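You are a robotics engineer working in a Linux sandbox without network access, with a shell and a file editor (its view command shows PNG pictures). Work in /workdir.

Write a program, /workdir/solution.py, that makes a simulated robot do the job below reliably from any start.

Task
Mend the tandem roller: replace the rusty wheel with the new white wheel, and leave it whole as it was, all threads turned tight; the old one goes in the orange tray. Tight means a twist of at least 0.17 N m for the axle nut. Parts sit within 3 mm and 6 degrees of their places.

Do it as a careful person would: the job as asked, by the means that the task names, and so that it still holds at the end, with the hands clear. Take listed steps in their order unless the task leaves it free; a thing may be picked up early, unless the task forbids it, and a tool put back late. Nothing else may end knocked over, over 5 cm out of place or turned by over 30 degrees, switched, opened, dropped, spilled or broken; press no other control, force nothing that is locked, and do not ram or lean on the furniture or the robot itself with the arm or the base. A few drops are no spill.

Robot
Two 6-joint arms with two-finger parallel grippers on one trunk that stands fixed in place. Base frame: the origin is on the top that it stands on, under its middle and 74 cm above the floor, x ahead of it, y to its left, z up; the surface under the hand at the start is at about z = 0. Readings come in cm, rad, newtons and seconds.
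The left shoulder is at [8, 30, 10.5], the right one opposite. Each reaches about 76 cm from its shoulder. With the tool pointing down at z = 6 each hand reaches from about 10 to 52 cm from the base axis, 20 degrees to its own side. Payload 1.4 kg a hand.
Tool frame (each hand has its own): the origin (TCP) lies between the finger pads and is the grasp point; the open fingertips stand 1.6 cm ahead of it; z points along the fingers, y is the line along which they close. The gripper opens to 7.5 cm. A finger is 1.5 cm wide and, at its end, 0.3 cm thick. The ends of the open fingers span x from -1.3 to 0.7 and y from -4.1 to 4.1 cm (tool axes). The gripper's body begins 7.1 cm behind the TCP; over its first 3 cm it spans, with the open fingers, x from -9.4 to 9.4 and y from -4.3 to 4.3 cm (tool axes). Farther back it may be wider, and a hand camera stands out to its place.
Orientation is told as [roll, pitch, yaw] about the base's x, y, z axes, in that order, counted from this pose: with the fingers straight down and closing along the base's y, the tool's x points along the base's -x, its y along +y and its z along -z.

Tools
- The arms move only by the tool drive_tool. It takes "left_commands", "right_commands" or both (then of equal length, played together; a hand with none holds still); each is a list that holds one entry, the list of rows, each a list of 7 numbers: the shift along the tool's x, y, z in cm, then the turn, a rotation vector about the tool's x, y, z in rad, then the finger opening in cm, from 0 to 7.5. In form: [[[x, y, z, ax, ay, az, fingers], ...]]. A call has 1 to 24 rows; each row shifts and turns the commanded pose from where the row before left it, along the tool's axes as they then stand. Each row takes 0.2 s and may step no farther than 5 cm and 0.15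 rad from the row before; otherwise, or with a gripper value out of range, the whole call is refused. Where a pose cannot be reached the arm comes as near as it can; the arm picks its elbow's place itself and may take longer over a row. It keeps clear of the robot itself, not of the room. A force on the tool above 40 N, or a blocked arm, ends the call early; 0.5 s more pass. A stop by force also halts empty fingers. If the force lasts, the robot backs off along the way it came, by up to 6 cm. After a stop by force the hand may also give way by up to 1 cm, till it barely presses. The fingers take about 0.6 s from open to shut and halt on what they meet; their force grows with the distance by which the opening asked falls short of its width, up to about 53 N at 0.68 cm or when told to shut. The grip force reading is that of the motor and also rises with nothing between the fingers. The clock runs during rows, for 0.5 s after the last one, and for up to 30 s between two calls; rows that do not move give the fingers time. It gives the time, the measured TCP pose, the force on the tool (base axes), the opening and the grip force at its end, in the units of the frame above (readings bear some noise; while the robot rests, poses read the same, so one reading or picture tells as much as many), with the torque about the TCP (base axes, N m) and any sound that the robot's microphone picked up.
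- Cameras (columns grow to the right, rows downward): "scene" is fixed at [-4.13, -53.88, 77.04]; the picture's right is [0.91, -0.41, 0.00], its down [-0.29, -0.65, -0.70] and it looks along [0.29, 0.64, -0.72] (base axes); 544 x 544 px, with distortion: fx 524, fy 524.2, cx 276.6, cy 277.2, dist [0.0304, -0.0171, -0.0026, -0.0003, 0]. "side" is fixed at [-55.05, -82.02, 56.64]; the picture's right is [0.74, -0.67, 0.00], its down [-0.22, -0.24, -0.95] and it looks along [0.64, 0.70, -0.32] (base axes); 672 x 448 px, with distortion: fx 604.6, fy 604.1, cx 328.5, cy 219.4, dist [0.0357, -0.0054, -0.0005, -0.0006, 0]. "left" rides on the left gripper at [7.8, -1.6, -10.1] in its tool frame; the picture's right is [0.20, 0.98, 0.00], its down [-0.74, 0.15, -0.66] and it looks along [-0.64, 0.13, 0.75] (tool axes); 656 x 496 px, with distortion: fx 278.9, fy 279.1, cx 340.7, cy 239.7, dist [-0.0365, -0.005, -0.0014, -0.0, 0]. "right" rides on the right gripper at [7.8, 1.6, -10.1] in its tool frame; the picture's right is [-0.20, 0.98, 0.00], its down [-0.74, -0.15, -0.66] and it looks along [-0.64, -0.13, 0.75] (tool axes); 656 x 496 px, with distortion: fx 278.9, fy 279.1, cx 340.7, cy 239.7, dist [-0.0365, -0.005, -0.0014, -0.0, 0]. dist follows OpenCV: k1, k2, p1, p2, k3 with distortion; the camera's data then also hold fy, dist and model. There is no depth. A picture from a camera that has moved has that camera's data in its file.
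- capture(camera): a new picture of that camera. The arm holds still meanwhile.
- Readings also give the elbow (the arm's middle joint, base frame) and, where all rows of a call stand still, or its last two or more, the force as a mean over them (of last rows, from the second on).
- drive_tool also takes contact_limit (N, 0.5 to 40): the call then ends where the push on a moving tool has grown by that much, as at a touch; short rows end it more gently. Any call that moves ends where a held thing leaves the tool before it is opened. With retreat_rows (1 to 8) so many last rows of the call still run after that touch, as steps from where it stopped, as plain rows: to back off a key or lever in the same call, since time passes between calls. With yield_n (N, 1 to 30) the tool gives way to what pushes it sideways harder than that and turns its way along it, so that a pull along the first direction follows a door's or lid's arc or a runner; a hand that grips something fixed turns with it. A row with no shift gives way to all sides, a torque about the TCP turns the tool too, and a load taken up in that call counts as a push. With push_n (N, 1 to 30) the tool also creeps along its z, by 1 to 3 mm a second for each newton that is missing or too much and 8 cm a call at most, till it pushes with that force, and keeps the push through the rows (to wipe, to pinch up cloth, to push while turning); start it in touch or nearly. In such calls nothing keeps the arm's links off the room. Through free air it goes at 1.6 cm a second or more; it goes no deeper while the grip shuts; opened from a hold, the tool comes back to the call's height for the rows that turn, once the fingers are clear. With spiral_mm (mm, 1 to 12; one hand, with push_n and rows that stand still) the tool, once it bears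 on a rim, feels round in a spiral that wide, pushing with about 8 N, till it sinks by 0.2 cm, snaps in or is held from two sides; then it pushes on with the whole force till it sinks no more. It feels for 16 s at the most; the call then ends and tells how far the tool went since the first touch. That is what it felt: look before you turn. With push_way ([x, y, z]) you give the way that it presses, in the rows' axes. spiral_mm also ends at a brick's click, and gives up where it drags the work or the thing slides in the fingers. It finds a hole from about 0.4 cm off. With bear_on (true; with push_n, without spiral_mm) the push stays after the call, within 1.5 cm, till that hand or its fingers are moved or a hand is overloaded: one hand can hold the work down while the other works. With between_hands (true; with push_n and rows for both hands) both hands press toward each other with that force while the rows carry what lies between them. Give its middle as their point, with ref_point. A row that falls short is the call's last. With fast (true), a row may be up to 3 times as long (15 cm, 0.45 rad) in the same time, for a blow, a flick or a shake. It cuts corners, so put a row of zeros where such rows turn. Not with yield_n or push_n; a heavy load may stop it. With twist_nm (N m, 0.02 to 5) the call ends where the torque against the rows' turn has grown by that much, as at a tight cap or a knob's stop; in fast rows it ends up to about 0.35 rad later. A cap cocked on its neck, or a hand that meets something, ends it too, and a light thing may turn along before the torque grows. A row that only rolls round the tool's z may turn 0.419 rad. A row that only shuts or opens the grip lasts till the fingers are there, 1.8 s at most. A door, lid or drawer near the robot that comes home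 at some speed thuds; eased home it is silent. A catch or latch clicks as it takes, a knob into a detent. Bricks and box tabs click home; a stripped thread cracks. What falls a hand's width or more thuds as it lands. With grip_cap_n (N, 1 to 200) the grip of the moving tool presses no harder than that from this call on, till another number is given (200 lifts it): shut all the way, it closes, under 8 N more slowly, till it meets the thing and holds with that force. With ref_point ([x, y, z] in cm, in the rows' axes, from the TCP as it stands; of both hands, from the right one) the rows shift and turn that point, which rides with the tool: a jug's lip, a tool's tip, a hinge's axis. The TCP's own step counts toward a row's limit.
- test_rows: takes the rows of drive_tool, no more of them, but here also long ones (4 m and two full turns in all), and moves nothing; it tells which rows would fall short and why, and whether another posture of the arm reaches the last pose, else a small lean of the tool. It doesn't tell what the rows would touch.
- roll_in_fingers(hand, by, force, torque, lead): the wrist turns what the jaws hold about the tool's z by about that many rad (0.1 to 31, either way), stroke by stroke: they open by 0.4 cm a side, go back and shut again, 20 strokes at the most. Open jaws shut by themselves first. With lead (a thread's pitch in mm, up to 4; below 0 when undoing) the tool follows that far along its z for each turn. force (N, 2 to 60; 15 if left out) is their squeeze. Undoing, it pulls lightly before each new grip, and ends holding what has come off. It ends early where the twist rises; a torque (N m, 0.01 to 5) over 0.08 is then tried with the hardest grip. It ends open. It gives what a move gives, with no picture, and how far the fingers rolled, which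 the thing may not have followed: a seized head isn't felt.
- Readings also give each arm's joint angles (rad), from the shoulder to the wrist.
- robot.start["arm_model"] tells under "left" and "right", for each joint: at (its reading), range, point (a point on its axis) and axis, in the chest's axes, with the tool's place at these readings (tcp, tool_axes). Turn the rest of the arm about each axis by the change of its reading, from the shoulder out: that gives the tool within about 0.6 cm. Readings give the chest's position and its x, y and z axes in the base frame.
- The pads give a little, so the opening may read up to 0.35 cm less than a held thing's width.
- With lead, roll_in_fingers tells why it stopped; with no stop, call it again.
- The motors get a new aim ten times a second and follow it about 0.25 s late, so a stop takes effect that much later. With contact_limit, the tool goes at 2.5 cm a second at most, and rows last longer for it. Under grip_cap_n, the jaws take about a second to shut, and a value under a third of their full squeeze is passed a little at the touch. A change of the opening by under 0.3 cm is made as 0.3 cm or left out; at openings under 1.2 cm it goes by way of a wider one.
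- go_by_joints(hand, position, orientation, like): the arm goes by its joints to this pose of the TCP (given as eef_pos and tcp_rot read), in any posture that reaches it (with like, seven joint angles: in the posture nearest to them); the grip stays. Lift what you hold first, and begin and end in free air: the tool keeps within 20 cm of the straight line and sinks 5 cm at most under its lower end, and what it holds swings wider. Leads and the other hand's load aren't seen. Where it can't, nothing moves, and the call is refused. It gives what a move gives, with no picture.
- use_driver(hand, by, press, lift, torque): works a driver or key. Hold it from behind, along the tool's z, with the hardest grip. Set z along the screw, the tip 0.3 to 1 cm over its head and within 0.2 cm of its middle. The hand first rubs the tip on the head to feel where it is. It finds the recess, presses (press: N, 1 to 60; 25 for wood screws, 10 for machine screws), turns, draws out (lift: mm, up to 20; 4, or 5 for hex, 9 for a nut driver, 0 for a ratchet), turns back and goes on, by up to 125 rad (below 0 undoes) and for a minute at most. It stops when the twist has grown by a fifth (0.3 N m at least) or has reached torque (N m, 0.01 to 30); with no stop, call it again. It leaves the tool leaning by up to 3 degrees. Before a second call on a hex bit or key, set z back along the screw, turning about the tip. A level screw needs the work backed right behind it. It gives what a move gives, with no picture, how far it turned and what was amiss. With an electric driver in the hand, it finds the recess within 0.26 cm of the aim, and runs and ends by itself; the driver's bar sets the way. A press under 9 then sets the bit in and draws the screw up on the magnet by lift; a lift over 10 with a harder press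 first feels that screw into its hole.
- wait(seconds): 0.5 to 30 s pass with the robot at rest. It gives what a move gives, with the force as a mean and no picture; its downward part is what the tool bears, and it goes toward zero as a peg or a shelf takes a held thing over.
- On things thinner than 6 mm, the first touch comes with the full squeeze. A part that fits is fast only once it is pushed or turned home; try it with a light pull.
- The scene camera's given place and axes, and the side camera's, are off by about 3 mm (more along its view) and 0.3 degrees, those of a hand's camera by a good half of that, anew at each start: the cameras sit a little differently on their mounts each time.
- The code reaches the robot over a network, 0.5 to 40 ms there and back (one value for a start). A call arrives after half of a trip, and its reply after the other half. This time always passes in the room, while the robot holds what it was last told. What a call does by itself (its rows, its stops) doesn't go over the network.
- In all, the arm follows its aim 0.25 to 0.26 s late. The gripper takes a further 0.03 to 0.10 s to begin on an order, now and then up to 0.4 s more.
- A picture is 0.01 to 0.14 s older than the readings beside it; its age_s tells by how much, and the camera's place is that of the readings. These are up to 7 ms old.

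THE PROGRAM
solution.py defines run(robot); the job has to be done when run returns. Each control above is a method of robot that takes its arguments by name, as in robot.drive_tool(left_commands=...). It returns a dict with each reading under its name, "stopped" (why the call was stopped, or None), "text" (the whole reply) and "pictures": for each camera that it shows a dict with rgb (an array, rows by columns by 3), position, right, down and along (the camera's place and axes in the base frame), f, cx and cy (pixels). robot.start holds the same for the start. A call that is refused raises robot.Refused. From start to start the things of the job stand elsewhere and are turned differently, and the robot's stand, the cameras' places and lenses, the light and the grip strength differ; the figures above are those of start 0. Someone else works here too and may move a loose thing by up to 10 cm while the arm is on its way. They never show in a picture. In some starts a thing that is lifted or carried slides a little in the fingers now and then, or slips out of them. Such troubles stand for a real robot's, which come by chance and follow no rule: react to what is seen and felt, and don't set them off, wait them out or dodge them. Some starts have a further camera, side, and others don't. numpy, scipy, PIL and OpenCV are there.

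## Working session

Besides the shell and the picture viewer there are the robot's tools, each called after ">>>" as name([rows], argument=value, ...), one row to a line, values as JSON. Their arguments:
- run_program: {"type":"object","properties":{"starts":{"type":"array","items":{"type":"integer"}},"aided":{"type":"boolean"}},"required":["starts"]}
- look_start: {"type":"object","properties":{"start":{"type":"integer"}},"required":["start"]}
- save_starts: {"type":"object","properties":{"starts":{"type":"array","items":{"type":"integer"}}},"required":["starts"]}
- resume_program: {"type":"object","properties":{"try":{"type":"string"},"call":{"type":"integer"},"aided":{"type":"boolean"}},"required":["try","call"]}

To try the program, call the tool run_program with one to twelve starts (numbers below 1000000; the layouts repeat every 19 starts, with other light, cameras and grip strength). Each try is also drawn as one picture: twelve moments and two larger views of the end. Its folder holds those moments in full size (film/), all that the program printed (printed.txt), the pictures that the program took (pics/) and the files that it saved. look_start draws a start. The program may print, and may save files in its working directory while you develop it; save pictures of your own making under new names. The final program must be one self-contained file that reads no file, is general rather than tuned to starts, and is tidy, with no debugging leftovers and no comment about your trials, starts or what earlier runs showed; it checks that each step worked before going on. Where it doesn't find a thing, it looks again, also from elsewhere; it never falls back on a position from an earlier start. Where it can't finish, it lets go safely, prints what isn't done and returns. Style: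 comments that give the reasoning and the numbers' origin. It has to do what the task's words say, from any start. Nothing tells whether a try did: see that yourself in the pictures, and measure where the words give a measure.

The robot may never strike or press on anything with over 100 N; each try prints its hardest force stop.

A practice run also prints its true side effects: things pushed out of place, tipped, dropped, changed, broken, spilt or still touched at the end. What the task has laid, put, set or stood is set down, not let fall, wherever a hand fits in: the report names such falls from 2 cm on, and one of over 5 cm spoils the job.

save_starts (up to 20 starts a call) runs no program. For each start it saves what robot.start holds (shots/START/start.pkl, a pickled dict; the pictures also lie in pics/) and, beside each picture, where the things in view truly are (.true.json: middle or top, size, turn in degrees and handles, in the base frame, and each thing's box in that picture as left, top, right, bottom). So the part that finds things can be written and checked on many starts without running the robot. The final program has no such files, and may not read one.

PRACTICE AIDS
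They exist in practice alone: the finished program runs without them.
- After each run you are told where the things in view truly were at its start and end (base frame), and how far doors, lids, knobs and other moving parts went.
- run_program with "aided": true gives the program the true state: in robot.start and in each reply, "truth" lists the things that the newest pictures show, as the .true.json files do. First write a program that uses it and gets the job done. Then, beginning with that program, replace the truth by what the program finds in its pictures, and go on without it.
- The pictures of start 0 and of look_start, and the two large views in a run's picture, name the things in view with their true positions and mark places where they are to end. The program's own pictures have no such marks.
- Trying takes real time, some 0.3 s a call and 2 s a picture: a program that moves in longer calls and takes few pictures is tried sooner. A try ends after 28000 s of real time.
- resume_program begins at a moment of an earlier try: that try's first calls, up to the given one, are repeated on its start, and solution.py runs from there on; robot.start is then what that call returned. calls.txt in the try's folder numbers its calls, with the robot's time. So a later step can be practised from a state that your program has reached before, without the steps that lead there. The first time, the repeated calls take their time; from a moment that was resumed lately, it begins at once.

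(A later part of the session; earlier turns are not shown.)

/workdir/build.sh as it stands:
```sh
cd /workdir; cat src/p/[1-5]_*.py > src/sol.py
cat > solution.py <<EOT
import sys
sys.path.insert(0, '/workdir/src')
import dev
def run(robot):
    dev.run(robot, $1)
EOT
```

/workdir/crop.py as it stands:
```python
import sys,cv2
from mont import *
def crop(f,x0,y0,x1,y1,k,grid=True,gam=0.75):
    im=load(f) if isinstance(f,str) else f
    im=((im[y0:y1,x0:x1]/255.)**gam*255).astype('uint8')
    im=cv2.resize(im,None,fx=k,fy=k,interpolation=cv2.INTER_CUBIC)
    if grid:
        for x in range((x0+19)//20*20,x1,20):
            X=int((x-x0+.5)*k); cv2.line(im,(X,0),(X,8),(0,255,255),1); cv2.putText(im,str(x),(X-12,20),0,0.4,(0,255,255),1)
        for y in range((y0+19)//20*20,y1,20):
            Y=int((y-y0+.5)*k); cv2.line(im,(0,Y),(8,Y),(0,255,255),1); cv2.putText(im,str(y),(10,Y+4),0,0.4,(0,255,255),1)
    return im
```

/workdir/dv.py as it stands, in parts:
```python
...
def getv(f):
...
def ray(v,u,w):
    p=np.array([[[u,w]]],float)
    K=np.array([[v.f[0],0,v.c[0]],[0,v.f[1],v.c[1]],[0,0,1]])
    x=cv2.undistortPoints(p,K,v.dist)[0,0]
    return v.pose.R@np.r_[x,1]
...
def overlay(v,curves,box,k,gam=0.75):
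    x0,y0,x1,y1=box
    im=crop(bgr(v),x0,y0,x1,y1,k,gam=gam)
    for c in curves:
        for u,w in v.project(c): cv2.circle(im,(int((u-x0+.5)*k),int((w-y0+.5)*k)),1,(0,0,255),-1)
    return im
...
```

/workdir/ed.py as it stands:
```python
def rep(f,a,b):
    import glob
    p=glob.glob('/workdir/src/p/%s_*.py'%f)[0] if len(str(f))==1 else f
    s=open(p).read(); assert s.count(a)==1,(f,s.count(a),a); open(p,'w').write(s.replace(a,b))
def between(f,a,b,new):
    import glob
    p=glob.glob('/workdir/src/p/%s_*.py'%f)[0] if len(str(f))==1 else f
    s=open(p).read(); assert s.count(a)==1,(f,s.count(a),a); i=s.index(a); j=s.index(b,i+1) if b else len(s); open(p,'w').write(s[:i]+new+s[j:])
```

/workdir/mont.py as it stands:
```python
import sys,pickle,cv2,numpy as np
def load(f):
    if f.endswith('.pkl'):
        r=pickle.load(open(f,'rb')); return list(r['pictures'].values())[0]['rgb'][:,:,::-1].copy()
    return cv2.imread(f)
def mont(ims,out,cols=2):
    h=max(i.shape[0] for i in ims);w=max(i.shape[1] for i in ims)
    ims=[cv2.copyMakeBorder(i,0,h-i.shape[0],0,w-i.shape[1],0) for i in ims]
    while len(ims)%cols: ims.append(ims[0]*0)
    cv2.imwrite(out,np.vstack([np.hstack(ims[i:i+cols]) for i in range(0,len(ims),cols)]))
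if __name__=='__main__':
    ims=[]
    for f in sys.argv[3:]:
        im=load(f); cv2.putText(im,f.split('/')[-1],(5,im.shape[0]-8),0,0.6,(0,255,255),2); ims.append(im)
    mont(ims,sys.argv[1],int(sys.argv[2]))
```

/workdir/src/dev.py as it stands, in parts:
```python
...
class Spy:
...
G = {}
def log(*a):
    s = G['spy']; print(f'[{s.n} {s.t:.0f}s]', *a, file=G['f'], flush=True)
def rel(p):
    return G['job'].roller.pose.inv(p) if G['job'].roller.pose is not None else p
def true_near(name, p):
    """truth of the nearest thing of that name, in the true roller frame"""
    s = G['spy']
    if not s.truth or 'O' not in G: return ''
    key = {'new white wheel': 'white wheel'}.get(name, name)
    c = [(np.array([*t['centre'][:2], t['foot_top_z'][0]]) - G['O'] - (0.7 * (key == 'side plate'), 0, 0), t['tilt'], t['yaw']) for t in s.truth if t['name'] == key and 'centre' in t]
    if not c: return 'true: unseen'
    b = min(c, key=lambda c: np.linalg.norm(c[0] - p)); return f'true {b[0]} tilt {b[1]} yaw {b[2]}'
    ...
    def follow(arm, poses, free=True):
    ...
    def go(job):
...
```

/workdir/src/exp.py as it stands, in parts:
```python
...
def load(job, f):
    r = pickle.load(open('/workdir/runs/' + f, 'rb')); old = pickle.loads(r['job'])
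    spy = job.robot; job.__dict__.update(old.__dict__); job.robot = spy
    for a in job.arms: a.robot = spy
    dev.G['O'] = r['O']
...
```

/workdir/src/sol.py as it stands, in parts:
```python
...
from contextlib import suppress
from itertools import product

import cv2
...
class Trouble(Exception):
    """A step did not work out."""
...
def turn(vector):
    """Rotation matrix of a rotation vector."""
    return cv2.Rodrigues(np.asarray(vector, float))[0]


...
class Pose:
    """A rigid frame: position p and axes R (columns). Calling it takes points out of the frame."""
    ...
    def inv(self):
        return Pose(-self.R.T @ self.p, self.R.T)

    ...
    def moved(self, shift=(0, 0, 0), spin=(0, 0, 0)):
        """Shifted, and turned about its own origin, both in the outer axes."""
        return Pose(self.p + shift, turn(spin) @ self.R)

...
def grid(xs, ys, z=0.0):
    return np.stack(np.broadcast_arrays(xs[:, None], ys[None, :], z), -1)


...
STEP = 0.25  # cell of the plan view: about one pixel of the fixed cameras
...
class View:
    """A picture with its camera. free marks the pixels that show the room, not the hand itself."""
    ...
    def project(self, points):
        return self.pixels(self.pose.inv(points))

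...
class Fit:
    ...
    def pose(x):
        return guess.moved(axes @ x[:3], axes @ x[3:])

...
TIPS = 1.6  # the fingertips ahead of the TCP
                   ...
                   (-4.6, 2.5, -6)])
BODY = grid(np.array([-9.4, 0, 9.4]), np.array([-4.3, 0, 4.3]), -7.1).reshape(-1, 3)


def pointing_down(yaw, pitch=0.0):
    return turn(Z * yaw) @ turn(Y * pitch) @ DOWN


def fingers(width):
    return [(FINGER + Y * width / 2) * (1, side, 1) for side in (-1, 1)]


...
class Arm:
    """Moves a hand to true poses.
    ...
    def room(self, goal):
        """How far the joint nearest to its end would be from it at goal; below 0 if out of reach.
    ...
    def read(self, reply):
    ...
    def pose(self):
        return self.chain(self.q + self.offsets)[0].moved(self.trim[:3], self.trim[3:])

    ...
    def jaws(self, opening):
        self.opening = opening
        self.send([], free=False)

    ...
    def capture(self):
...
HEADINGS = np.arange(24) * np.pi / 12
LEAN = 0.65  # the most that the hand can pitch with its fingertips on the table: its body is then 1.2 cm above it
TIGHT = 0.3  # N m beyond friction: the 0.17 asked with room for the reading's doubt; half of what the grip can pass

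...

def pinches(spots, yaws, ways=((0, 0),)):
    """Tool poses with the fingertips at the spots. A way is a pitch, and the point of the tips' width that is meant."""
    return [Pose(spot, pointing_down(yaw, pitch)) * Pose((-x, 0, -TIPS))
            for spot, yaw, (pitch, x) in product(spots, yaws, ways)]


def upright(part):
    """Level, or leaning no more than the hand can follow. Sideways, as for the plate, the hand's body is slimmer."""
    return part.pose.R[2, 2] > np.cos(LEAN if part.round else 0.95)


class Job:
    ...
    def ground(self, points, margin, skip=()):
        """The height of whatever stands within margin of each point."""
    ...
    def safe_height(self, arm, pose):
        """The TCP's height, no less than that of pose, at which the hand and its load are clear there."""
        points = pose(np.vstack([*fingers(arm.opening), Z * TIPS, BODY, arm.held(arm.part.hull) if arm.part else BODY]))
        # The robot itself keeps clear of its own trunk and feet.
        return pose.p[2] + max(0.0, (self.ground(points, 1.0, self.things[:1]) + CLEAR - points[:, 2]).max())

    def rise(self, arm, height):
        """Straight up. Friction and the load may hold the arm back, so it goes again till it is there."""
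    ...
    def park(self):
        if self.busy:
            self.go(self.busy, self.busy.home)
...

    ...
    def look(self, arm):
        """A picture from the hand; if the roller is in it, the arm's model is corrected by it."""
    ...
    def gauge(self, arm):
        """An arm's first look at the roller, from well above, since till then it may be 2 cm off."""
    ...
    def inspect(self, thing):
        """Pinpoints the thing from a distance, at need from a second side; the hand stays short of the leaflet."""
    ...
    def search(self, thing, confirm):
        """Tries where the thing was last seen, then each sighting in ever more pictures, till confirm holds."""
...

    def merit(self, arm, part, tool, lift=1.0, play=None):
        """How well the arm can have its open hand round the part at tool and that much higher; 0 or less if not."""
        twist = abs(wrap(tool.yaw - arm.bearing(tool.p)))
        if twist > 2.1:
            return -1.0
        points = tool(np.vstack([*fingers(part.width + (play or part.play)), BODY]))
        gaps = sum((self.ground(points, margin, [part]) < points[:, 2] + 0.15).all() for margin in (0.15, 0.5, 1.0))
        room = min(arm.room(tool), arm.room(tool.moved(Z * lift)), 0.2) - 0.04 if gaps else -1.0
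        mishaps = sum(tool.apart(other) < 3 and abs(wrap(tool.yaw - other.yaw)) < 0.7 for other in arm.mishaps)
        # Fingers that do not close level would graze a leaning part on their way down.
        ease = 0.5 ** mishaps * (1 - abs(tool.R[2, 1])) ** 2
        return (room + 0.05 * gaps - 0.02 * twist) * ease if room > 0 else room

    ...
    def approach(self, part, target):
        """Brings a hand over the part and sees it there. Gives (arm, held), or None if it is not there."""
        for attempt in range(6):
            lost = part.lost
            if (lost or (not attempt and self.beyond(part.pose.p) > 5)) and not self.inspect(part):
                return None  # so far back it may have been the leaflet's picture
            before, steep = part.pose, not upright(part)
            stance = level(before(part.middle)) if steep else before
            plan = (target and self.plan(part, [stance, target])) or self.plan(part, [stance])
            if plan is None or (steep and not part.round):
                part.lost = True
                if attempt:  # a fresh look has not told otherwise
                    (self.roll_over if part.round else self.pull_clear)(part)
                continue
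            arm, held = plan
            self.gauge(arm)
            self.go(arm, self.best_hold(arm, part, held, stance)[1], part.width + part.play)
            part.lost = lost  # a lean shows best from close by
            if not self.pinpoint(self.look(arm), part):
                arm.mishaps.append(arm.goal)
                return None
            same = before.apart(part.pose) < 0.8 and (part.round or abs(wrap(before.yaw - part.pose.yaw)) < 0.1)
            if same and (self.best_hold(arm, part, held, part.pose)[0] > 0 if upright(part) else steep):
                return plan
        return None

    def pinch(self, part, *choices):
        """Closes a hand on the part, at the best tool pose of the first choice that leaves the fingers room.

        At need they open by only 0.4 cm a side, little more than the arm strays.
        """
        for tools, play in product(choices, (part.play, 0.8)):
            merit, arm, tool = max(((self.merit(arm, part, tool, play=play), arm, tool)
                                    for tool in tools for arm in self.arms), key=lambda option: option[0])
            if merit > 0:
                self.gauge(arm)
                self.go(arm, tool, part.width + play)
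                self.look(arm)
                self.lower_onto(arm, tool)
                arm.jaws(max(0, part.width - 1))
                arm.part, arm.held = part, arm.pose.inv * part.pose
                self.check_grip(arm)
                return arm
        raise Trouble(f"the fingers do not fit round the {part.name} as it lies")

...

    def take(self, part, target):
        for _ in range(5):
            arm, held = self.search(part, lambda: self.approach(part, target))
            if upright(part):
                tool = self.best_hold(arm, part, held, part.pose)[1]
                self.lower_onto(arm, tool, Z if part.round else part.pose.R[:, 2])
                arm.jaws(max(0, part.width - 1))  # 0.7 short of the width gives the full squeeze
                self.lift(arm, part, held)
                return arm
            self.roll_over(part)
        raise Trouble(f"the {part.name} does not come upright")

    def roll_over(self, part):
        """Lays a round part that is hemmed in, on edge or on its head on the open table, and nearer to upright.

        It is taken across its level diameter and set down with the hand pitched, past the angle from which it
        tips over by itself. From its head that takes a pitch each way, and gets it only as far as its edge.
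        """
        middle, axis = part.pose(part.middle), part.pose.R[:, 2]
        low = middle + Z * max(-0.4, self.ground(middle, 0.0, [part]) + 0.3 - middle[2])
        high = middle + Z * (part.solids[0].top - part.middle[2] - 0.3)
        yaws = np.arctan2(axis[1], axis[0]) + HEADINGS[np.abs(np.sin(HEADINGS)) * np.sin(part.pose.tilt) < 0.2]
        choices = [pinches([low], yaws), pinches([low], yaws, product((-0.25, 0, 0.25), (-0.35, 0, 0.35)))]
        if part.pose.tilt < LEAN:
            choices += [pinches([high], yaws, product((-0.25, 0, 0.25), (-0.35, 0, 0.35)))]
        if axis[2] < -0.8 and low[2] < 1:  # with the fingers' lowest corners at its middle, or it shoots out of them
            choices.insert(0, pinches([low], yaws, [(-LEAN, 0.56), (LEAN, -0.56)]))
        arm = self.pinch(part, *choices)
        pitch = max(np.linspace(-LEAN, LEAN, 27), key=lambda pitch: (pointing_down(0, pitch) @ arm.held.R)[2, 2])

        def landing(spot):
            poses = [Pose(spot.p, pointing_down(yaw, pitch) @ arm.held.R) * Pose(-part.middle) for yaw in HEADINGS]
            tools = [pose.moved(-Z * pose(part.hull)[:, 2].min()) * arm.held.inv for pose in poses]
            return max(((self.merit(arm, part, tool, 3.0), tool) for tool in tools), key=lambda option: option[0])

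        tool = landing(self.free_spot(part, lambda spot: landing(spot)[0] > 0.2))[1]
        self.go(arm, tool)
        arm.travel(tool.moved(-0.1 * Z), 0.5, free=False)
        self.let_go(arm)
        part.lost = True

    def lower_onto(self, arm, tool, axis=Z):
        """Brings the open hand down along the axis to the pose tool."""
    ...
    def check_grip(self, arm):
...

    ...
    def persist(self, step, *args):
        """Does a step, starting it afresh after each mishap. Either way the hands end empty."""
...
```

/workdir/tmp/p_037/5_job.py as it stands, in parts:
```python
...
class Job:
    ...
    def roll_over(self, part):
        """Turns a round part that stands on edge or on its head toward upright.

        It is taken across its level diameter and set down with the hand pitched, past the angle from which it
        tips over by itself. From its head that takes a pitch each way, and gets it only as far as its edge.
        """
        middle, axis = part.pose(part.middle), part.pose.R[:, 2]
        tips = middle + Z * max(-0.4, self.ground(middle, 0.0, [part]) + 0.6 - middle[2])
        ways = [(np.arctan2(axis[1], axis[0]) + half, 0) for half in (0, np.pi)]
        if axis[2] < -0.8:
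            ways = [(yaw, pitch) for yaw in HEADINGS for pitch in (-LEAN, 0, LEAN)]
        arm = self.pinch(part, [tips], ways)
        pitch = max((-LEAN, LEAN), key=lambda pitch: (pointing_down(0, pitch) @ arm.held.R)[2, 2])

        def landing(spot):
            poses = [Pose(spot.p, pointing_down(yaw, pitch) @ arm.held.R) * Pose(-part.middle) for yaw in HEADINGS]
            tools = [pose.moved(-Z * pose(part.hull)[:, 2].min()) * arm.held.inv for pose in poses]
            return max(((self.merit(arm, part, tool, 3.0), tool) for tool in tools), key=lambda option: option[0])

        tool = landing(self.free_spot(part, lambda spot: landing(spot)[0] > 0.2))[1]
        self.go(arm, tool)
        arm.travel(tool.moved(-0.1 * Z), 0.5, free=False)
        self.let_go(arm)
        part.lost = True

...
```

View /workdir/tmp/a.png

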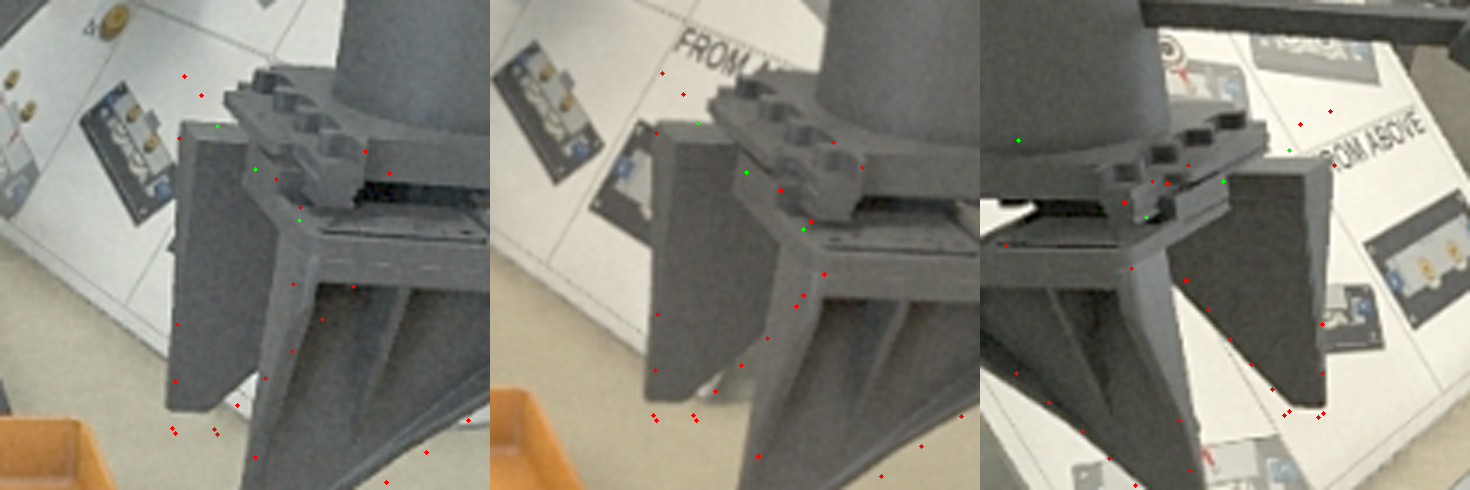

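```bash
cd /workdir && python3 -c "
import sys; sys.path.insert(0,'/workdir')
from dv import *
class R: pass
for g,side,tip,pts,s in (('shots/107/start.pkl','right',(297,428),[(322,427),(380,385),(430,350),(470,330),(510,316),(550,309),(583,304),(585,283),(570,270)],-1),('shots/128/start.pkl','left',(888-600,408),[(265,407),(220,368),(180,336),(140,312),(100,299),(62,292),(58,275)],1)):
    st=pickle.load(open(g,'rb')); r=R(); r.start=st; pic=st['pictures']['side']; v=View(pic); a=Arm(r,side)
    uv=v.project(a.pose([(0,0,-5.)]))[0]; x0,y0=max(int(uv[0]-150),0),max(int(uv[1]-130),0); k=2
    px=lambda p:np.array(p)/k+(x0,y0)-.5
    off=v.project(a.pose([(0.56,s*4.1,1.6)]))[0]-px(tip); e=a.pose.inv(v.pose.p)
    for y in (3.9,5.5):
        o=[]
        for p in pts:
            d=a.pose.R.T@ray(v,*(px(p)+off)); q=e+d*(s*y-e[1])/d[1]; o.append(tuple(q[[0,2]].round(1).tolist()))
        print(side,y,o)
"; grep -hE "travel .* tilt (3[3-9]|4)" runs/039_*/log.txt runs/03[0-6]*/log.txt | awk '{gsub(/[\[\],]/," "); print}' | awk '$6<2.9 {printf "%s->%s w%s Fz%s | ", $6,$10,$16,$22}' | fold -w 200 | head -20
```

```text
right 3.9 [(-0.5, 1.6), (-2.8, -0.4), (-4.6, -2.1), (-6.2, -3.0), (-7.7, -3.7), (-9.2, -4.0), (-10.5, -4.3), (-10.5, -5.2), (-9.8, -5.7)]
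right 5.5 [(-0.1, 0.8), (-2.2, -1.1), (-4.0, -2.7), (-5.5, -3.6), (-7.0, -4.3), (-8.5, -4.6), (-9.7, -4.9), (-9.7, -5.7), (-9.0, -6.3)]
left 3.9 [(-0.8, 1.7), (-3.1, -0.2), (-5.1, -1.8), (-7.2, -3.0), (-9.3, -3.6), (-11.4, -3.8), (-11.5, -4.7)]
left 5.5 [(0.2, 1.0), (-2.0, -0.9), (-4.0, -2.4), (-6.0, -3.5), (-8.1, -4.1), (-10.1, -4.4), (-10.2, -5.2)]
1.91->1.55 w3.78 Fz8.5 | 1.91->1.65 w3.81 Fz1.7 | 2.08->3.82 w2.24 Fz13.6 | 1.91->2.35 w3.81 Fz3.5 | 1.95->3.8 w2.27 Fz15.4 | 1.91->1.67 w3.81 Fz2.9 | 2.04->2.28 w2.27 Fz3.4 | 2.17->2.14 w2.27 Fz3.5 |
 2.35->5.6 w2.25 Fz21.4 | 1.91->1.95 w3.78 Fz8.5 | 2.21->4.42 w2.25 Fz20.5 | 1.83->2.21 w2.23 Fz4.3 | 1.91->1.62 w3.78 Fz5.1 | 2.08->2.65 w2.25 Fz6.9 | 2.05->3.87 w2.31 Fz12.4 | 2.22->2.58 w2.23 Fz4.4
 | 1.82->1.91 w2.23 Fz4.5 | 1.92->1.94 w2.23 Fz3.0 | 2.22->2.34 w2.23 Fz2.9 | 1.91->1.75 w3.81 Fz4.1 | 2.18->2.52 w2.28 Fz3.6 | 2.04->2.98 w2.28 Fz9.0 | 1.99->2.54 w2.28 Fz4.1 | 2.06->3.92 w2.23 Fz13.
7 | 2.07->2.56 w2.23 Fz5.7 | 1.91->1.76 w3.79 Fz1.8 | 2.1->4.66 w2.26 Fz19.2 | 1.91->1.69 w3.74 Fz9.1 | 2.02->4.72 w2.26 Fz22.5 | 1.91->1.91 w3.77 Fz1.6 | 2.1->5.04 w2.23 Fz17.8 | 1.91->1.72 w3.77 Fz2
.0 | 2.02->4.52 w2.26 Fz20.4 | 1.91->1.69 w3.79 Fz9.9 | 1.91->1.89 w3.79 Fz8.8 | 1.9->2.54 w2.24 Fz5.0 | 2.1->2.39 w2.28 Fz2.1 | 2.02->2.26 w2.26 Fz3.3 | 1.91->1.73 w3.81 Fz1.5 | 2.09->2.56 w2.28 Fz3.
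2 | 1.94->1.98 w2.28 Fz3.5 | 1.91->1.79 w3.78 Fz2.6 | 2.16->2.55 w2.22 Fz3.7 | 2.13->2.04 w2.28 Fz2.8 | 1.91->1.69 w3.81 Fz2.7 | 2.08->2.58 w2.22 Fz3.9 | 2.12->2.22 w2.22 Fz3.1 | 1.91->1.54 w3.78 Fz6.
6 | 1.91->1.89 w3.81 Fz2.7 | 2.08->2.72 w2.22 Fz3.3 | 2.->2.42 w2.22 Fz6.2 | 2.23->2.42 w2.28 Fz3.6 | 1.91->1.76 w3.78 Fz1.9 | 1.91->1.76 w3.78 Fz8.1 | 2.16->2.88 w2.25 Fz7.2 | 2.12->2.54 w2.26 Fz3.0 
| 1.91->1.57 w3.79 Fz6.1 | 2.1->3.48 w2.26 Fz13.6 | 2.12->2.22 w2.23 Fz4.7 | 1.91->1.73 w3.75 Fz9.9 | 2.25->2.57 w2.23 Fz7.0 | 2.07->2.26 w2.23 Fz3.6 | 2.12->2.23 w2.22 Fz2.1 | 1.87->1.95 w3.77 Fz2.0 
| 1.87->2. w3.81 Fz2.0 | 2.49->2.63 w2.22 Fz3.1 | 2.07->2.28 w2.26 Fz4.0 | 1.97->2.33 w2.21 Fz5.4 | 1.87->2.08 w3.79 Fz9.5 | 1.87->2.64 w3.76 Fz22.2 | 1.87->1.63 w3.76 Fz5.6 | 1.87->1.63 w3.79 Fz2.7 |
 2.51->2.49 w2.23 Fz1.2 | 1.98->2.84 w2.22 Fz10.4 | 1.87->1.62 w3.76 Fz6.8 | 2.53->2.97 w2.21 Fz6.7 | 1.99->2.25 w2.25 Fz3.2 | 1.87->1.75 w3.78 Fz5.3 | 2.49->2.84 w2.22 Fz4.0 | 1.87->1.69 w3.75 Fz6.2 
| 2.54->2.98 w2.25 Fz4.7 | 2.1->2.18 w2.28 Fz3.9 | 1.87->1.88 w3.79 Fz6.5 | 1.87->2.02 w3.79 Fz7.7 | 1.87->1.58 w3.79 Fz7.4 | 2.47->3.02 w2.17 Fz4.4 | 2.01->2.43 w2.26 Fz4.0 | 1.87->1.76 w3.75 Fz6.5 |
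 1.87->1.68 w3.79 Fz7.0 | 2.63->3.05 w2.21 Fz4.3 | 2.05->2.22 w2.23 Fz4.3 | 1.87->1.66 w3.75 Fz5.9 | 1.87->1.74 w3.78 Fz7.2 | 2.55->2.92 w2.21 Fz3.9 | 2.08->2.33 w2.3 Fz6.0 | 
```

```bash
cd /workdir && show(){ awk -v a=$2 -v b=$3 '{n=substr($1,2)+0} n>=a&&n<=b' runs/039_start$1/log.txt | grep -v " look \|settle\|NOT" | cut -c1-200; }; show 329 109 134 | head -24; show 320 78 102 | grep -v "seen" | head -24; python3 - <<'EOF'
import pickle
f=open('/workdir/runs/039_start329/calls.pkl','rb')
try:
    while 1:
        d=pickle.load(f)
        if 'out of reach' in d['r']['text']: print(d['n'],d['r']['right_eef_pos'],d['r']['right_tcp_rot'],d['r']['right_joint angles'],[l for l in d['r']['text'].split('\n') if 'out of' in l])
except EOFError: pass
EOF
```

```text
[109 221s]    seen1 axle nut 26 0.72 [-21.89 -18.73   1.42] tilt 89.2 yaw -39.1 1.0 true [-21.3 -19.   -0.5] tilt 90 yaw 44.0
[109 221s]    seen100 axle nut 24 0.69 [-21.85 -18.63   1.71] tilt 88.3 yaw -54.6 1.0 true [-21.3 -19.   -0.5] tilt 90 yaw 44.0
[109 221s] go right [-21.13 -19.26   3.11] 15 tilt 0
[111 224s]    seen1 axle nut 30 0.88 [-21.78 -18.77   1.35] tilt 88.0 yaw -43.7 1.0 true [-21.3 -19.   -0.5] tilt 90 yaw 44.0
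[111 224s] go right [-21.1  -19.36   2.41] 135 tilt 0
[112 227s] !! ["right hand out of reach, approached as far as the arm can: row 9 (row 9: the arm would meet the robot's body; "]
[112 227s] PRINT Trouble: a move of the right hand fell short.
[112 227s] RECOVER right None
[113 228s]    jaws 5.0 [-21.11 -19.22   6.31] yaw 61 tilt 1.4 w 5.0 g 0.1 F [-0.1, -0.6, -0.5] T -0.03
[113 228s] go right [-21.1  -19.36   3.11] 15 tilt 0
[115 231s]    seen1 axle nut 34 0.97 [-21.78 -18.69   1.48] tilt 88.5 yaw -46.8 1.0 true [-21.3 -19.   -0.5] tilt 90 yaw 44.0
[115 231s] go right [-21.07 -19.3    2.41] 132 tilt 0
[116 234s] !! ["right hand out of reach, approached as far as the arm can: row 9 (row 9: the arm would meet the robot's body; "]
[116 234s] PRINT Trouble: a move of the right hand fell short.
[116 234s] RECOVER right None
[117 235s]    jaws 5.0 [-20.53 -18.47   6.86] yaw 63 tilt 2.3 w 5.0 g 0.1 F [-0.4, -1.8, -1.4] T -0.04
[117 235s] go right [-21.07 -19.3    3.11] 15 tilt 0
[119 238s]    seen1 axle nut 33 0.94 [-21.73 -18.69   1.42] tilt 88.7 yaw -47.2 1.0 true [-21.3 -19.   -0.5] tilt 90 yaw 44.0
[119 238s] go right [-21.06 -19.3    2.41] 132 tilt 0
[120 240s] !! ["right hand out of reach, approached as far as the arm can: row 9 (row 9: the arm would meet the robot's body; "]
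[120 240s] PRINT Trouble: a move of the right hand fell short.
[120 240s] RECOVER right None
[121 241s]    jaws 5.0 [-20.64 -18.5    6.66] yaw 63 tilt 1.3 w 5.0 g 0.1 F [0.6, -1.3, -1.5] T -0.02
[121 241s] go right [-21.06 -19.3    3.11] 15 tilt 0
[80 160s]    travel [-11.05  -8.25   5.55] -> [-11.15  -8.4    5.16] yaw 55 tilt 36.4 w 3.81 g 0.1 F [-0.1, -2.3, -0.9] T 0.09
[81 161s] !! ["right hand out of reach, approached as far as the arm can: row 3 (row 3: the arm would meet the robot's body; "]
[82 162s] PRINT Trouble: a move of the right hand fell short.
[82 162s] RECOVER right None
[84 163s]    jaws 5.01 [-11.15  -8.66   3.39] yaw 55 tilt 36.0 w 4.99 g 0.1 F [-0.3, 0.4, 0.1] T -0.02
[85 164s]    travel [-11.15  -8.66   5.19] -> [-11.08  -8.4    5.53] yaw 55 tilt 37.1 w 4.99 g 0.0 F [0.8, -1.2, -2.1] T 0.05
[85 164s] go right [-10.74  -7.82   2.4 ] 105 tilt 0
[87 169s] go left [-1.81  2.4  10.  ] -53 tilt 0
[87 169s] go right [ 11.93 -30.8   12.55] 0 tilt 2
[91 179s] go left [-10.74  -7.35   1.91] -85 tilt 37
[94 184s]    travel [-10.74  -7.35   4.54] -> [-10.76  -7.08   4.35] yaw -85 tilt 36.5 w 3.81 g 0.0 F [1.3, -3.6, 0.2] T -0.05
[95 185s]    travel [-10.74  -7.35   1.91] -> [-10.84  -6.75   1.55] yaw -85 tilt 35.6 w 3.78 g 0.1 F [-1.5, 2.2, 8.5] T 0.16
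[101 190s] PRINT Trouble: the fingers met something on their way down.
[101 190s] RECOVER left None
112 [11.48, -18.77, 6.47] [0.021, 0.054, 1.021] [1.068, -0.33, 0.0, 2.351, 1.173, 1.546, 0.045] ["right hand out of reach, approached as far as the arm can: row 9 (row 9: the arm would meet the robot's body; short by 0.0 cm and 0.07 rad)"]
116 [12.11, -18.04, 6.96] [0.028, -0.012, 1.06] [1.063, -0.361, 0.0, 2.339, 1.154, 1.543, 0.003] ["right hand out of reach, approached as far as the arm can: row 9 (row 9: the arm would meet the robot's body; short by 0.3 cm and 0.087 rad)"]
120 [12.03, -18.08, 6.78] [0.028, 0.005, 1.07] [1.068, -0.346, 0.0, 2.339, 1.154, 1.543, -0.002] ["right hand out of reach, approached as far as the arm can: row 9 (row 9: the arm would meet the robot's body; short by 0.2 cm and 0.07 rad)"]
124 [11.91, -18.1, 6.76] [0.031, 0.01, 1.084] [1.075, -0.34, 0.0, 2.337, 1.157, 1.539, -0.009] ["right hand out of reach, approached as far as the arm can: row 9 (row 9: the arm would meet the robot's body; short by 0.2 cm and 0.052 rad)"]
128 [11.75, -18.1, 6.79] [0.033, 0.014, 1.096] [1.084, -0.342, 0.0, 2.337, 1.161, 1.538, -0.01] ["right hand out of reach, approached as far as the arm can: row 10 (row 10: the arm would meet the robot's body; short by 0.4 cm and 0.087 rad)"]
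132 [11.69, -18.26, 6.83] [0.035, 0.009, 1.061] [1.072, -0.356, 0.0, 2.344, 1.161, 1.536, 0.01] ["right hand out of reach, approached as far as the arm can: row 9 (row 9: the arm would meet the robot's body; short by 0.1 cm and 0.087 rad)"]
```

```bash
cd /workdir && python3 -c "
import sys; sys.path.insert(0,'/workdir')
from dv import *
out=[]
for s in (324,327,328):
    f=[f for f in sorted(glob.glob(f'runs/039_start{s}/v*.pkl')) if 'scene' not in f][-1]; v=getv(f); j=v.job
    n=[n for n in j.nuts if n.pose.tilt>0.01][0]; print(s,f,j.roller.pose.inv(n.pose(n.middle)),n.pose.R[:,2], v.r['truth'] and [(t['centre'],t['tilt']) for t in v.r['truth'] if t['name']=='axle nut'], j.roller.pose.p)
    u,w=v.project(n.pose([n.middle]))[0].astype(int)
    out.append(cv2.resize(overlay(v,[n.pose(n.hull)],(u-70,w-70,u+70,w+70),3.5),(490,490)))
cv2.imwrite('tmp/a.png',np.hstack(out))"
```

```text
324 runs/039_start324/v0415_left.pkl [-2.52  0.49  2.4 ] [-1.  0. -0.] [([35.5, 6.5, 2.4], 90), ([37.8, 2.4, 4.2], 0)] [38.42  5.8   0.  ]
327 runs/039_start327/v0223_left.pkl [-2.72  5.72  2.41] [-0.96  0.28 -0.02] [([30.3, 16.7, 2.4], 90), ([32.8, 7.4, 4.2], 0)] [32.75 11.21  0.  ]
328 runs/039_start328/v0097_left.pkl [-3.27  2.09  2.22] [-0.1   0.29  0.95] [([24.7, 3.3, 2.1], 32), ([27.8, -2.6, 4.2], 0)] [27.43  1.52  0.  ]
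```

View /workdir/tmp/a.png

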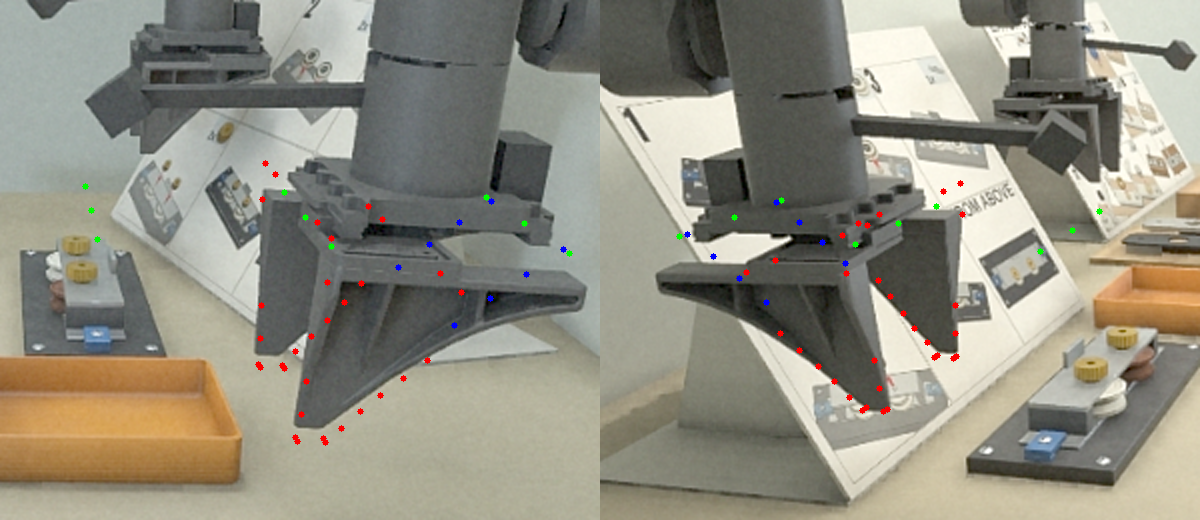

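```bash
cd /workdir && python3 - <<'EOF'
import glob,re
rows=[]
for f in sorted(glob.glob('runs/039_*/log.txt')):
    t=open(f).read()
    for m in re.finditer(r'DROP axle nut \[(.*?)\].*?LANDED true \[(.*?)\] tilt (\d+).*?(NOT CLEARED|PRINT CLEARED)',t,re.S):
        d=[float(x) for x in m[1].split()]; l=[float(x) for x in m[2].split()]
        un=abs(l[0])<.05 and abs(abs(l[1])-3.6)<.05 and l[2]==3.6
        rows.append((d[0],abs(d[1])-3.6,d[2],'UNSEEN' if un else f'{l[0]:.0f},{l[2]:.1f},{m[3]}','FAIL' if 'NOT' in m[4] else ''))
print(len(rows)); print(' | '.join(f'{a:.1f} {b:.1f} {c:.1f} {d} {e}' for a,b,c,d,e in sorted(rows,reverse=True)))
EOF
for f in $(grep -L DROP runs/0[23]*/log.txt); do grep -B6 -m2 "PRINT Trouble: the .* is not between" $f | grep -E "held|go |PRINT" | tail -3 | cut -c1-95 | tr '\n' ' ' | grep . | sed "s|^|$(echo $f | cut -c6-17) |" | cut -c1-260; done | head -20
```

```text
62
-0.5 0.4 6.0 UNSEEN FAIL | -0.5 -0.2 5.7 -1,3.2,90  | -0.6 -0.1 5.7 UNSEEN  | -0.6 -0.7 5.9 UNSEEN FAIL | -0.6 0.4 5.9 UNSEEN FAIL | -0.6 -1.5 5.7 -1,3.6,0  | -0.7 -0.7 5.8 -1,3.1,34  | -0.7 0.1 5.8 UNSEEN  | -0.7 -0.2 5.8 -7,0.0,0  | -0.7 -1.2 5.6 -1,3.6,0  | -0.7 2.0 5.8 -1,3.6,0  | -0.7 1.3 5.5 -1,3.6,0  | -1.0 0.5 5.9 UNSEEN FAIL | -1.2 -0.7 5.5 -1,3.6,0  | -1.2 0.3 5.8 -9,1.6,180  | -1.2 -2.1 5.9 -1,3.6,0  | -1.3 -0.6 5.8 -7,0.0,180  | -1.3 -3.0 5.4 -2,1.0,90 FAIL | -1.4 -0.5 5.7 UNSEEN FAIL | -1.5 1.5 5.5 -10,0.0,0  | -1.5 -1.5 5.8 -1,3.6,0  | -1.5 0.4 5.8 -8,0.0,180  | -1.5 -0.3 5.9 -6,0.0,0  | -1.5 -3.5 5.0 -3,0.8,90  | -1.5 -0.1 5.7 -8,0.0,0  | -1.7 -3.3 4.8 UNSEEN  | -1.7 -0.4 5.8 UNSEEN  | -1.8 3.9 4.9 -4,1.2,180  | -1.8 0.9 5.8 UNSEEN  | -1.9 -3.5 5.0 -3,0.8,90  | -1.9 3.5 5.0 -6,0.0,0  | -2.0 -0.8 5.6 UNSEEN  | -2.0 2.3 5.5 -10,0.0,180  | -2.1 2.4 5.5 -2,1.1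,90 FAIL | -2.2 1.4 5.8 -6,0.0,0  | -2.2 1.0 5.8 -3,0.9,90  | -2.3 -2.7 5.4 UNSEEN  | -2.4 0.1 5.9 UNSEEN FAIL | -2.4 0.6 5.6 -3,0.9,90  | -2.5 1.9 5.2 UNSEEN  | -2.6 -1.3 5.6 -3,0.7,32 FAIL | -2.6 4.5 4.9 -4,1.2,0  | -2.8 -0.1 5.6 UNSEEN  | -2.9 -3.4 4.8 -3,1.2,0  | -2.9 -0.9 5.3 -7,0.0,180  | -2.9 -1.0 5.4 -3,0.6,50  | -3.0 -3.5 4.7 -3,1.2,0  | -3.1 0.2 5.3 -3,0.7,46  | -3.1 2.4 5.1 -3,1.2,0  | -3.1 -2.5 4.9 -3,1.2,0  | -3.2 3.6 4.5 -3,1.2,0  | -3.4 0.4 5.2 -6,-0.2,90  | -3.5 3.2 4.5 -4,1.2,0  | -3.8 -0.9 5.1 -4,1.2,0  | -3.9 3.2 4.5 -4,1.2,0  | -3.9 3.1 4.5 -4,1.2,0  | -4.0 -2.0 4.5 -4,1.2,0  | -4.1 0.9 4.9 -4,1.2,0  | -4.1 -2.3 4.7 -4,1.2,0  | -4.2 1.9 5.1 -4,1.2,0  | -4.6 -0.8 4.8 -8,0.0,180 FAIL | -4.6 -0.3 4.7 -8,0.0,180 
031_start16/ [86 237s] PRINT Trouble: the axle nut is not between the fingers. 
034_start202 [117 280s] PRINT Trouble: the side plate is not between the fingers. 
038_start315 [110 178s] go left [-4.29  2.21  3.17] 0 tilt 37 [116 185s] PRINT Trouble: the axle nut is not between the fingers. 
```

```bash
cd /workdir && cp -r src/p tmp/p_039 && cat > tmp/e2.py <<'EOF'
import sys; sys.path.insert(0,'/workdir')
from ed import *
rep(4,'''BODY = grid(np.array([-9.4, 0, 9.4]), np.array([-4.3, 0, 4.3]), -7.1).reshape(-1, 3)
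''','''# The hand's underside farther back: the fingers' long heels, at any opening, the gripper's body and the camera.
BODY = np.array([(x, y, z) for y in np.linspace(-5.6, 5.6, 9) for x, z in (
    (-5.1, -3.0), (-6.3, -3.5), (-7.5, -3.9), (-8.8, -4.2), (-10.2, -4.4), (0, -7.1), (7.8, -10.1), (9.4, -11))])
''')
rep(5,'''LEAN = 0.65  # the most that the hand can pitch with its fingertips on the table: its body is then 1.2 cm above it
''','''PITCHES = (-0.85, 0.5)  # the most with the fingertips on the table: camera or heels are then 1 cm above it
''')
between(5,"def pinches(spots","def upright(part):","")
rep(5,'''    """Level, or leaning no more than the hand can follow. Sideways, as for the plate, the hand's body is slimmer."""
    return part.pose.R[2, 2] > np.cos(LEAN if part.round else 0.95)''','''    """Level, or leaning no more than the hand can follow. Sideways, as for the plate, the hand is slimmer."""
    return part.pose.R[2, 2] > np.cos(0.65 if part.round else 0.95)''')
rep(5,"def merit(self, arm, part, tool, lift=1.0, play=None):","def merit(self, arm, part, tool, lift=1.0, shut=False):")
rep(5,"*fingers(part.width + (play or part.play)), BODY]))","*fingers(0 if shut else part.width + part.play), BODY]))")
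rep(5,"(self.roll_over if part.round else self.pull_clear)(part)","self.drag_clear(part)")
between(5,"    def pinch(self, part, *choices):","    def take(self, part, target):",'''    def reach_for(self, part, tools, shut=False):
        """Brings a hand down to the best of the tool poses. Gives the arm, or None if there is no room."""
        merit, arm, tool = max(((self.merit(arm, part, tool, shut=shut), arm, tool)
                                for tool in tools for arm in self.arms), key=lambda option: option[0])
        if merit < 0.03:  # also the best after three mishaps there
            return None
        self.gauge(arm)
        self.go(arm, tool, 0.1 if shut else part.width + part.play)
        self.look(arm)
        self.lower_onto(arm, tool)
        return arm

    def drag_clear(self, part):
        """Drags a part that the fingers do not fit round toward the open table, their shut tips pressed on it.

        One that stands on edge is drawn sideways, so that it tips over and does not roll away.
        """
        axis, solid = part.pose.R[:, 2], part.solids[0]
        ways = [way for way in (turn(Z * yaw) @ X for yaw in HEADINGS) if part.pose.tilt < 1.2 or abs(way @ axis) > 0.9]
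        way = min(ways, key=lambda way: self.ground(part.pose(part.hull) + 2 * way, 1.5, [part]).sum())
        face = (solid.top * (axis[2] > 0) - part.middle[2]) / axis[2]  # straight up from its middle to a face
        top = part.pose(part.middle) + Z * min(face, (solid.radius + solid.half.min()) / np.sin(part.pose.tilt + 1e-6))
        tools = [Pose(top + Z * (TIPS + 0.3), pointing_down(yaw)) for yaw in HEADINGS]
        arm = self.reach_for(part, tools, shut=True) or self.reach_for(
            part, [tool.moved(0.6 * way) for tool in tools], shut=True)
        if arm is None:
            raise Trouble(f"no hand gets at the {part.name} as it lies")
        pressed = arm.goal.moved(-0.7 * Z)  # 0.4 cm too deep: about 8 N
        arm.follow(arm.between(arm.pose, pressed, 0.25) + arm.between(pressed, pressed.moved(2 * way), 0.3), free=False)
        part.pose, part.lost = part.pose.moved(1.5 * way), True
        self.rise(arm, self.safe_height(arm, arm.pose))

''')
between(5,"        middle, axis = part.pose(part.middle), part.pose.R[:, 2]\n        low","        def landing(spot):",'''        middle, axis = part.pose(part.middle), part.pose.R[:, 2]
        tips = middle + Z * max(-0.4, self.ground(middle, 0.0, [part]) + 0.3 - middle[2])
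        ways = [(np.arctan2(axis[1], axis[0]) + half, 0) for half in (0, np.pi)]
        if axis[2] < -0.8:  # on the roller there is no room to pitch, so from there it only gets to the table
            ways = [(yaw, pitch) for yaw in HEADINGS for pitch in (PITCHES if tips[2] < 1 else [0])]
        # Pitched fingers must have their lowest corners at its middle, or it shoots out of them.
        arm = self.reach_for(part, [Pose(tips, pointing_down(yaw, pitch)) * Pose((0.56 * np.sign(pitch), 0, -TIPS))
                                    for yaw, pitch in ways])
        if arm is None:
            return self.drag_clear(part)
        arm.jaws(part.width - 1)
        arm.part, arm.held = part, arm.pose.inv * part.pose
        self.check_grip(arm)
        rightness, pitch = max(((pointing_down(0, pitch) @ arm.held.R)[2, 2], pitch) for pitch in PITCHES)
        pitch *= rightness > -0.5  # else it would only drop back on its head

''')
rep(5,'''        """Lays a round part that is hemmed in, on edge or on its head on the open table, and nearer to upright.
''','''        """Turns a round part that stands on edge or on its head toward upright.
''')
rep(1,"from itertools import product\n","")
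EOF
python3 tmp/e2.py && awk 'length>120{print FILENAME": "FNR}' src/p/*; cat >> src/dev.py <<'EOF'
def dragtest(job):
    steps = job.steps(); G['limit'] = 1000
    def trial(part):
        job.search(part, lambda: job.inspect(part)); G['spy'].capture(camera='scene')
        p = rel(part.pose.p); a = true_near(part.name, p); job.drag_clear(part); job.search(part, lambda: job.inspect(part))
        log('PRINT DRAG', part.name, a, '=>', true_near(part.name, rel(part.pose.p)))
    for i in range(5):
        G['step'] = i; log('=== STEP', i, steps[i][0]); job.persist(*steps[i][1:])
        if i == 1: job.persist(trial, job.spare)
        if i == 2: job.persist(trial, job.nuts[1])
    job.persist(trial, job.plate); job.park(); sol.print('done')
EOF
sh build.sh "only=dev.dragtest"
```

```text
(no output)
```

>>> run_program(starts=[332,333,334], aided=true)

```text
start 332: the program ran to its end; ended at 345 s after 172 calls; force stops 0; side effects: none; picture: runs/041_start332/film.png
truly, at the start (base frame, cm): white wheel middle [32.8, 4.6, 2.4], turned -90.0 degrees; white wheel middle [23.2, 21.3, 0.8], turned 55.0 degrees; side plate middle [33.5, 1.0, 4.1], turned -90.0 degrees; axle nut middle [32.8, 4.6, 4.2], turned -90.0 degrees; axle nut middle [32.8, -2.6, 4.2], turned -90.0 degrees; rusty wheel middle [32.8, -2.6, 2.4], turned -90.0 degrees; orange tray top [32.8, -22.5, 0.4], turned -90.0 degrees; orange tray middle [32.8, -22.5, 1.5], turned -90.0 degrees; plate gasket middle [35.8, -43.5, 2.0], turned 0.0 degrees; parts board middle [33.8, -46.5, 0.9], turned -90.0 degrees; plate nut middle [22.0, -40.7, 1.5], turned -90.0 degrees; backplate middle [35.8, -50.7, 2.1], turned 0.0 degrees; leaflet middle [53.0, -7.9, 13.3], turned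 -91.0 degrees; plate nut middle [22.0, -46.3, 1.5], turned -90.0 degrees; thumb turn middle [22.0, -52.1, 1.9], turned -90.0 degrees; door offcut middle [37.8, -69.0, 3.2], turned -90.0 degrees
truly, at the end (base frame, cm): white wheel middle [32.8, 4.6, 2.4], turned -90.0 degrees; white wheel middle [24.3, 21.1, 0.8], turned 55.0 degrees; side plate middle [18.9, 7.6, 0.8], turned -90.0 degrees; axle nut middle [24.8, 5.2, 0.7], turned -43.0 degrees; axle nut middle [23.7, -7.8, 0.7], turned -28.0 degrees; rusty wheel middle [32.8, -2.6, 2.4], turned -90.0 degrees; orange tray top [32.8, -22.5, 0.4], turned -90.0 degrees; orange tray middle [32.8, -22.5, 1.5], turned -90.0 degrees; plate gasket middle [35.8, -43.5, 2.0], turned 0.0 degrees; parts board middle [33.8, -46.5, 0.9], turned -90.0 degrees; plate nut middle [22.0, -40.7, 1.5], turned -90.0 degrees; backplate middle [35.8, -50.7, 2.1], turned 0.0 degrees; leaflet middle [53.0, -7.9, 13.3], turned -91.0 degrees; plate nut middle [22.0, -46.3, 1.5], turned -90.0 degrees; thumb turn middle [22.0, -52.1, 1.9], turned -90.0 degrees; door offcut middle [37.8, -69.0, 3.2], turned -90.0 degrees
done

start 333: the program ran to its end; ended at 323 s after 168 calls; force stops 0; side effects: none; picture: runs/041_start333/film.png
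truly, at the start (base frame, cm): white wheel middle [37.8, 9.6, 2.4], turned -90.0 degrees; white wheel middle [25.5, 11.7, 0.8], turned 63.0 degrees; side plate middle [38.5, 6.0, 4.1], turned -90.0 degrees; axle nut middle [37.8, 9.6, 4.2], turned -90.0 degrees; axle nut middle [37.8, 2.4, 4.2], turned -90.0 degrees; rusty wheel middle [37.8, 2.4, 2.4], turned -90.0 degrees; orange tray top [37.8, -17.5, 0.4], turned -90.0 degrees; plate gasket middle [40.8, -38.5, 2.0], turned 0.0 degrees; orange tray middle [37.8, -17.5, 1.5], turned -90.0 degrees; parts board middle [38.8, -41.5, 0.9], turned -90.0 degrees; plate nut middle [27.0, -35.7, 1.5], turned -90.0 degrees; backplate middle [40.8, -45.7, 2.1], turned 0.0 degrees; leaflet middle [56.1, 17.3, 13.3], turned -91.0 degrees; plate nut middle [27.0, -41.3, 1.5], turned -90.0 degrees; thumb turn middle [27.0, -47.1, 1.9], turned -90.0 degrees; door offcut middle [42.8, -64.0, 3.2], turned -90.0 degrees
truly, at the end (base frame, cm): white wheel middle [37.8, 9.6, 2.4], turned -90.0 degrees; white wheel middle [26.3, 11.7, 0.8], turned 64.0 degrees; side plate middle [25.5, -1.4, 0.8], turned -86.0 degrees; axle nut middle [30.0, 5.8, 0.7], turned -35.0 degrees; axle nut middle [29.3, 0.5, 0.7], turned -28.0 degrees; rusty wheel middle [37.8, 2.4, 2.4], turned -90.0 degrees; orange tray top [37.8, -17.5, 0.4], turned -90.0 degrees; plate gasket middle [40.8, -38.5, 2.0], turned 0.0 degrees; orange tray middle [37.8, -17.5, 1.5], turned -90.0 degrees; parts board middle [38.8, -41.5, 0.9], turned -90.0 degrees; plate nut middle [27.0, -35.7, 1.5], turned -90.0 degrees; backplate middle [40.8, -45.7, 2.1], turned 0.0 degrees; leaflet middle [56.1, 17.3, 13.3], turned -91.0 degrees; plate nut middle [27.0, -41.3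, 1.5], turned -90.0 degrees; thumb turn middle [27.0, -47.1, 1.9], turned -90.0 degrees; door offcut middle [42.8, -64.0, 3.2], turned -90.0 degrees
done

start 334: the program ran to its end; ended at 330 s after 161 calls; force stops 0; side effects: none; picture: runs/041_start334/film.png
truly, at the start (base frame, cm): white wheel middle [32.8, 14.6, 2.4], turned -90.0 degrees; white wheel middle [21.5, 8.7, 0.8], turned -63.0 degrees; side plate middle [33.5, 11.0, 4.1], turned -90.0 degrees; axle nut middle [32.8, 14.6, 4.2], turned -90.0 degrees; axle nut middle [32.8, 7.4, 4.2], turned -90.0 degrees; rusty wheel middle [32.8, 7.4, 2.4], turned -90.0 degrees; orange tray top [32.8, -12.5, 0.4], turned -90.0 degrees; plate gasket middle [35.8, -33.5, 2.0], turned 0.0 degrees; parts board middle [33.8, -36.5, 0.9], turned -90.0 degrees; backplate middle [35.8, -40.7, 2.1], turned 0.0 degrees; plate nut middle [22.0, -30.7, 1.5], turned -90.0 degrees; orange tray middle [32.8, -12.5, 1.5], turned -90.0 degrees; leaflet middle [55.9, 14.2, 13.3], turned -84.0 degrees; thumb turn middle [22.0, -42.1, 1.9], turned -90.0 degrees; door offcut middle [37.8, -59.0, 3.2], turned -90.0 degrees; leaflet middle [58.9, -59.0, 13.3], turned -90.0 degrees
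truly, at the end (base frame, cm): white wheel middle [32.8, 14.6, 2.4], turned -90.0 degrees; white wheel middle [22.4, 8.8, 0.8], turned -62.0 degrees; side plate middle [15.1, 12.1, 0.8], turned -89.0 degrees; axle nut middle [24.9, 17.0, 0.7], turned -5.0 degrees; axle nut middle [24.1, 3.1, 0.7], turned -14.0 degrees; rusty wheel middle [32.8, 7.4, 2.4], turned -90.0 degrees; orange tray top [32.8, -12.5, 0.4], turned -90.0 degrees; plate gasket middle [35.8, -33.5, 2.0], turned 0.0 degrees; parts board middle [33.8, -36.5, 0.9], turned -90.0 degrees; backplate middle [35.8, -40.7, 2.1], turned 0.0 degrees; plate nut middle [22.0, -30.7, 1.5], turned -90.0 degrees; orange tray middle [32.8, -12.5, 1.5], turned -90.0 degrees; leaflet middle [55.9, 14.2, 13.3], turned -84.0 degrees; thumb turn middle [22.0, -42.1, 1.9], turned -90.0 degrees; door offcut middle [37.8, -59.0, 3.2], turned -90.0 degrees; leaflet middle [58.9, -59.0, 13.3], turned -90.0 degrees
done
```

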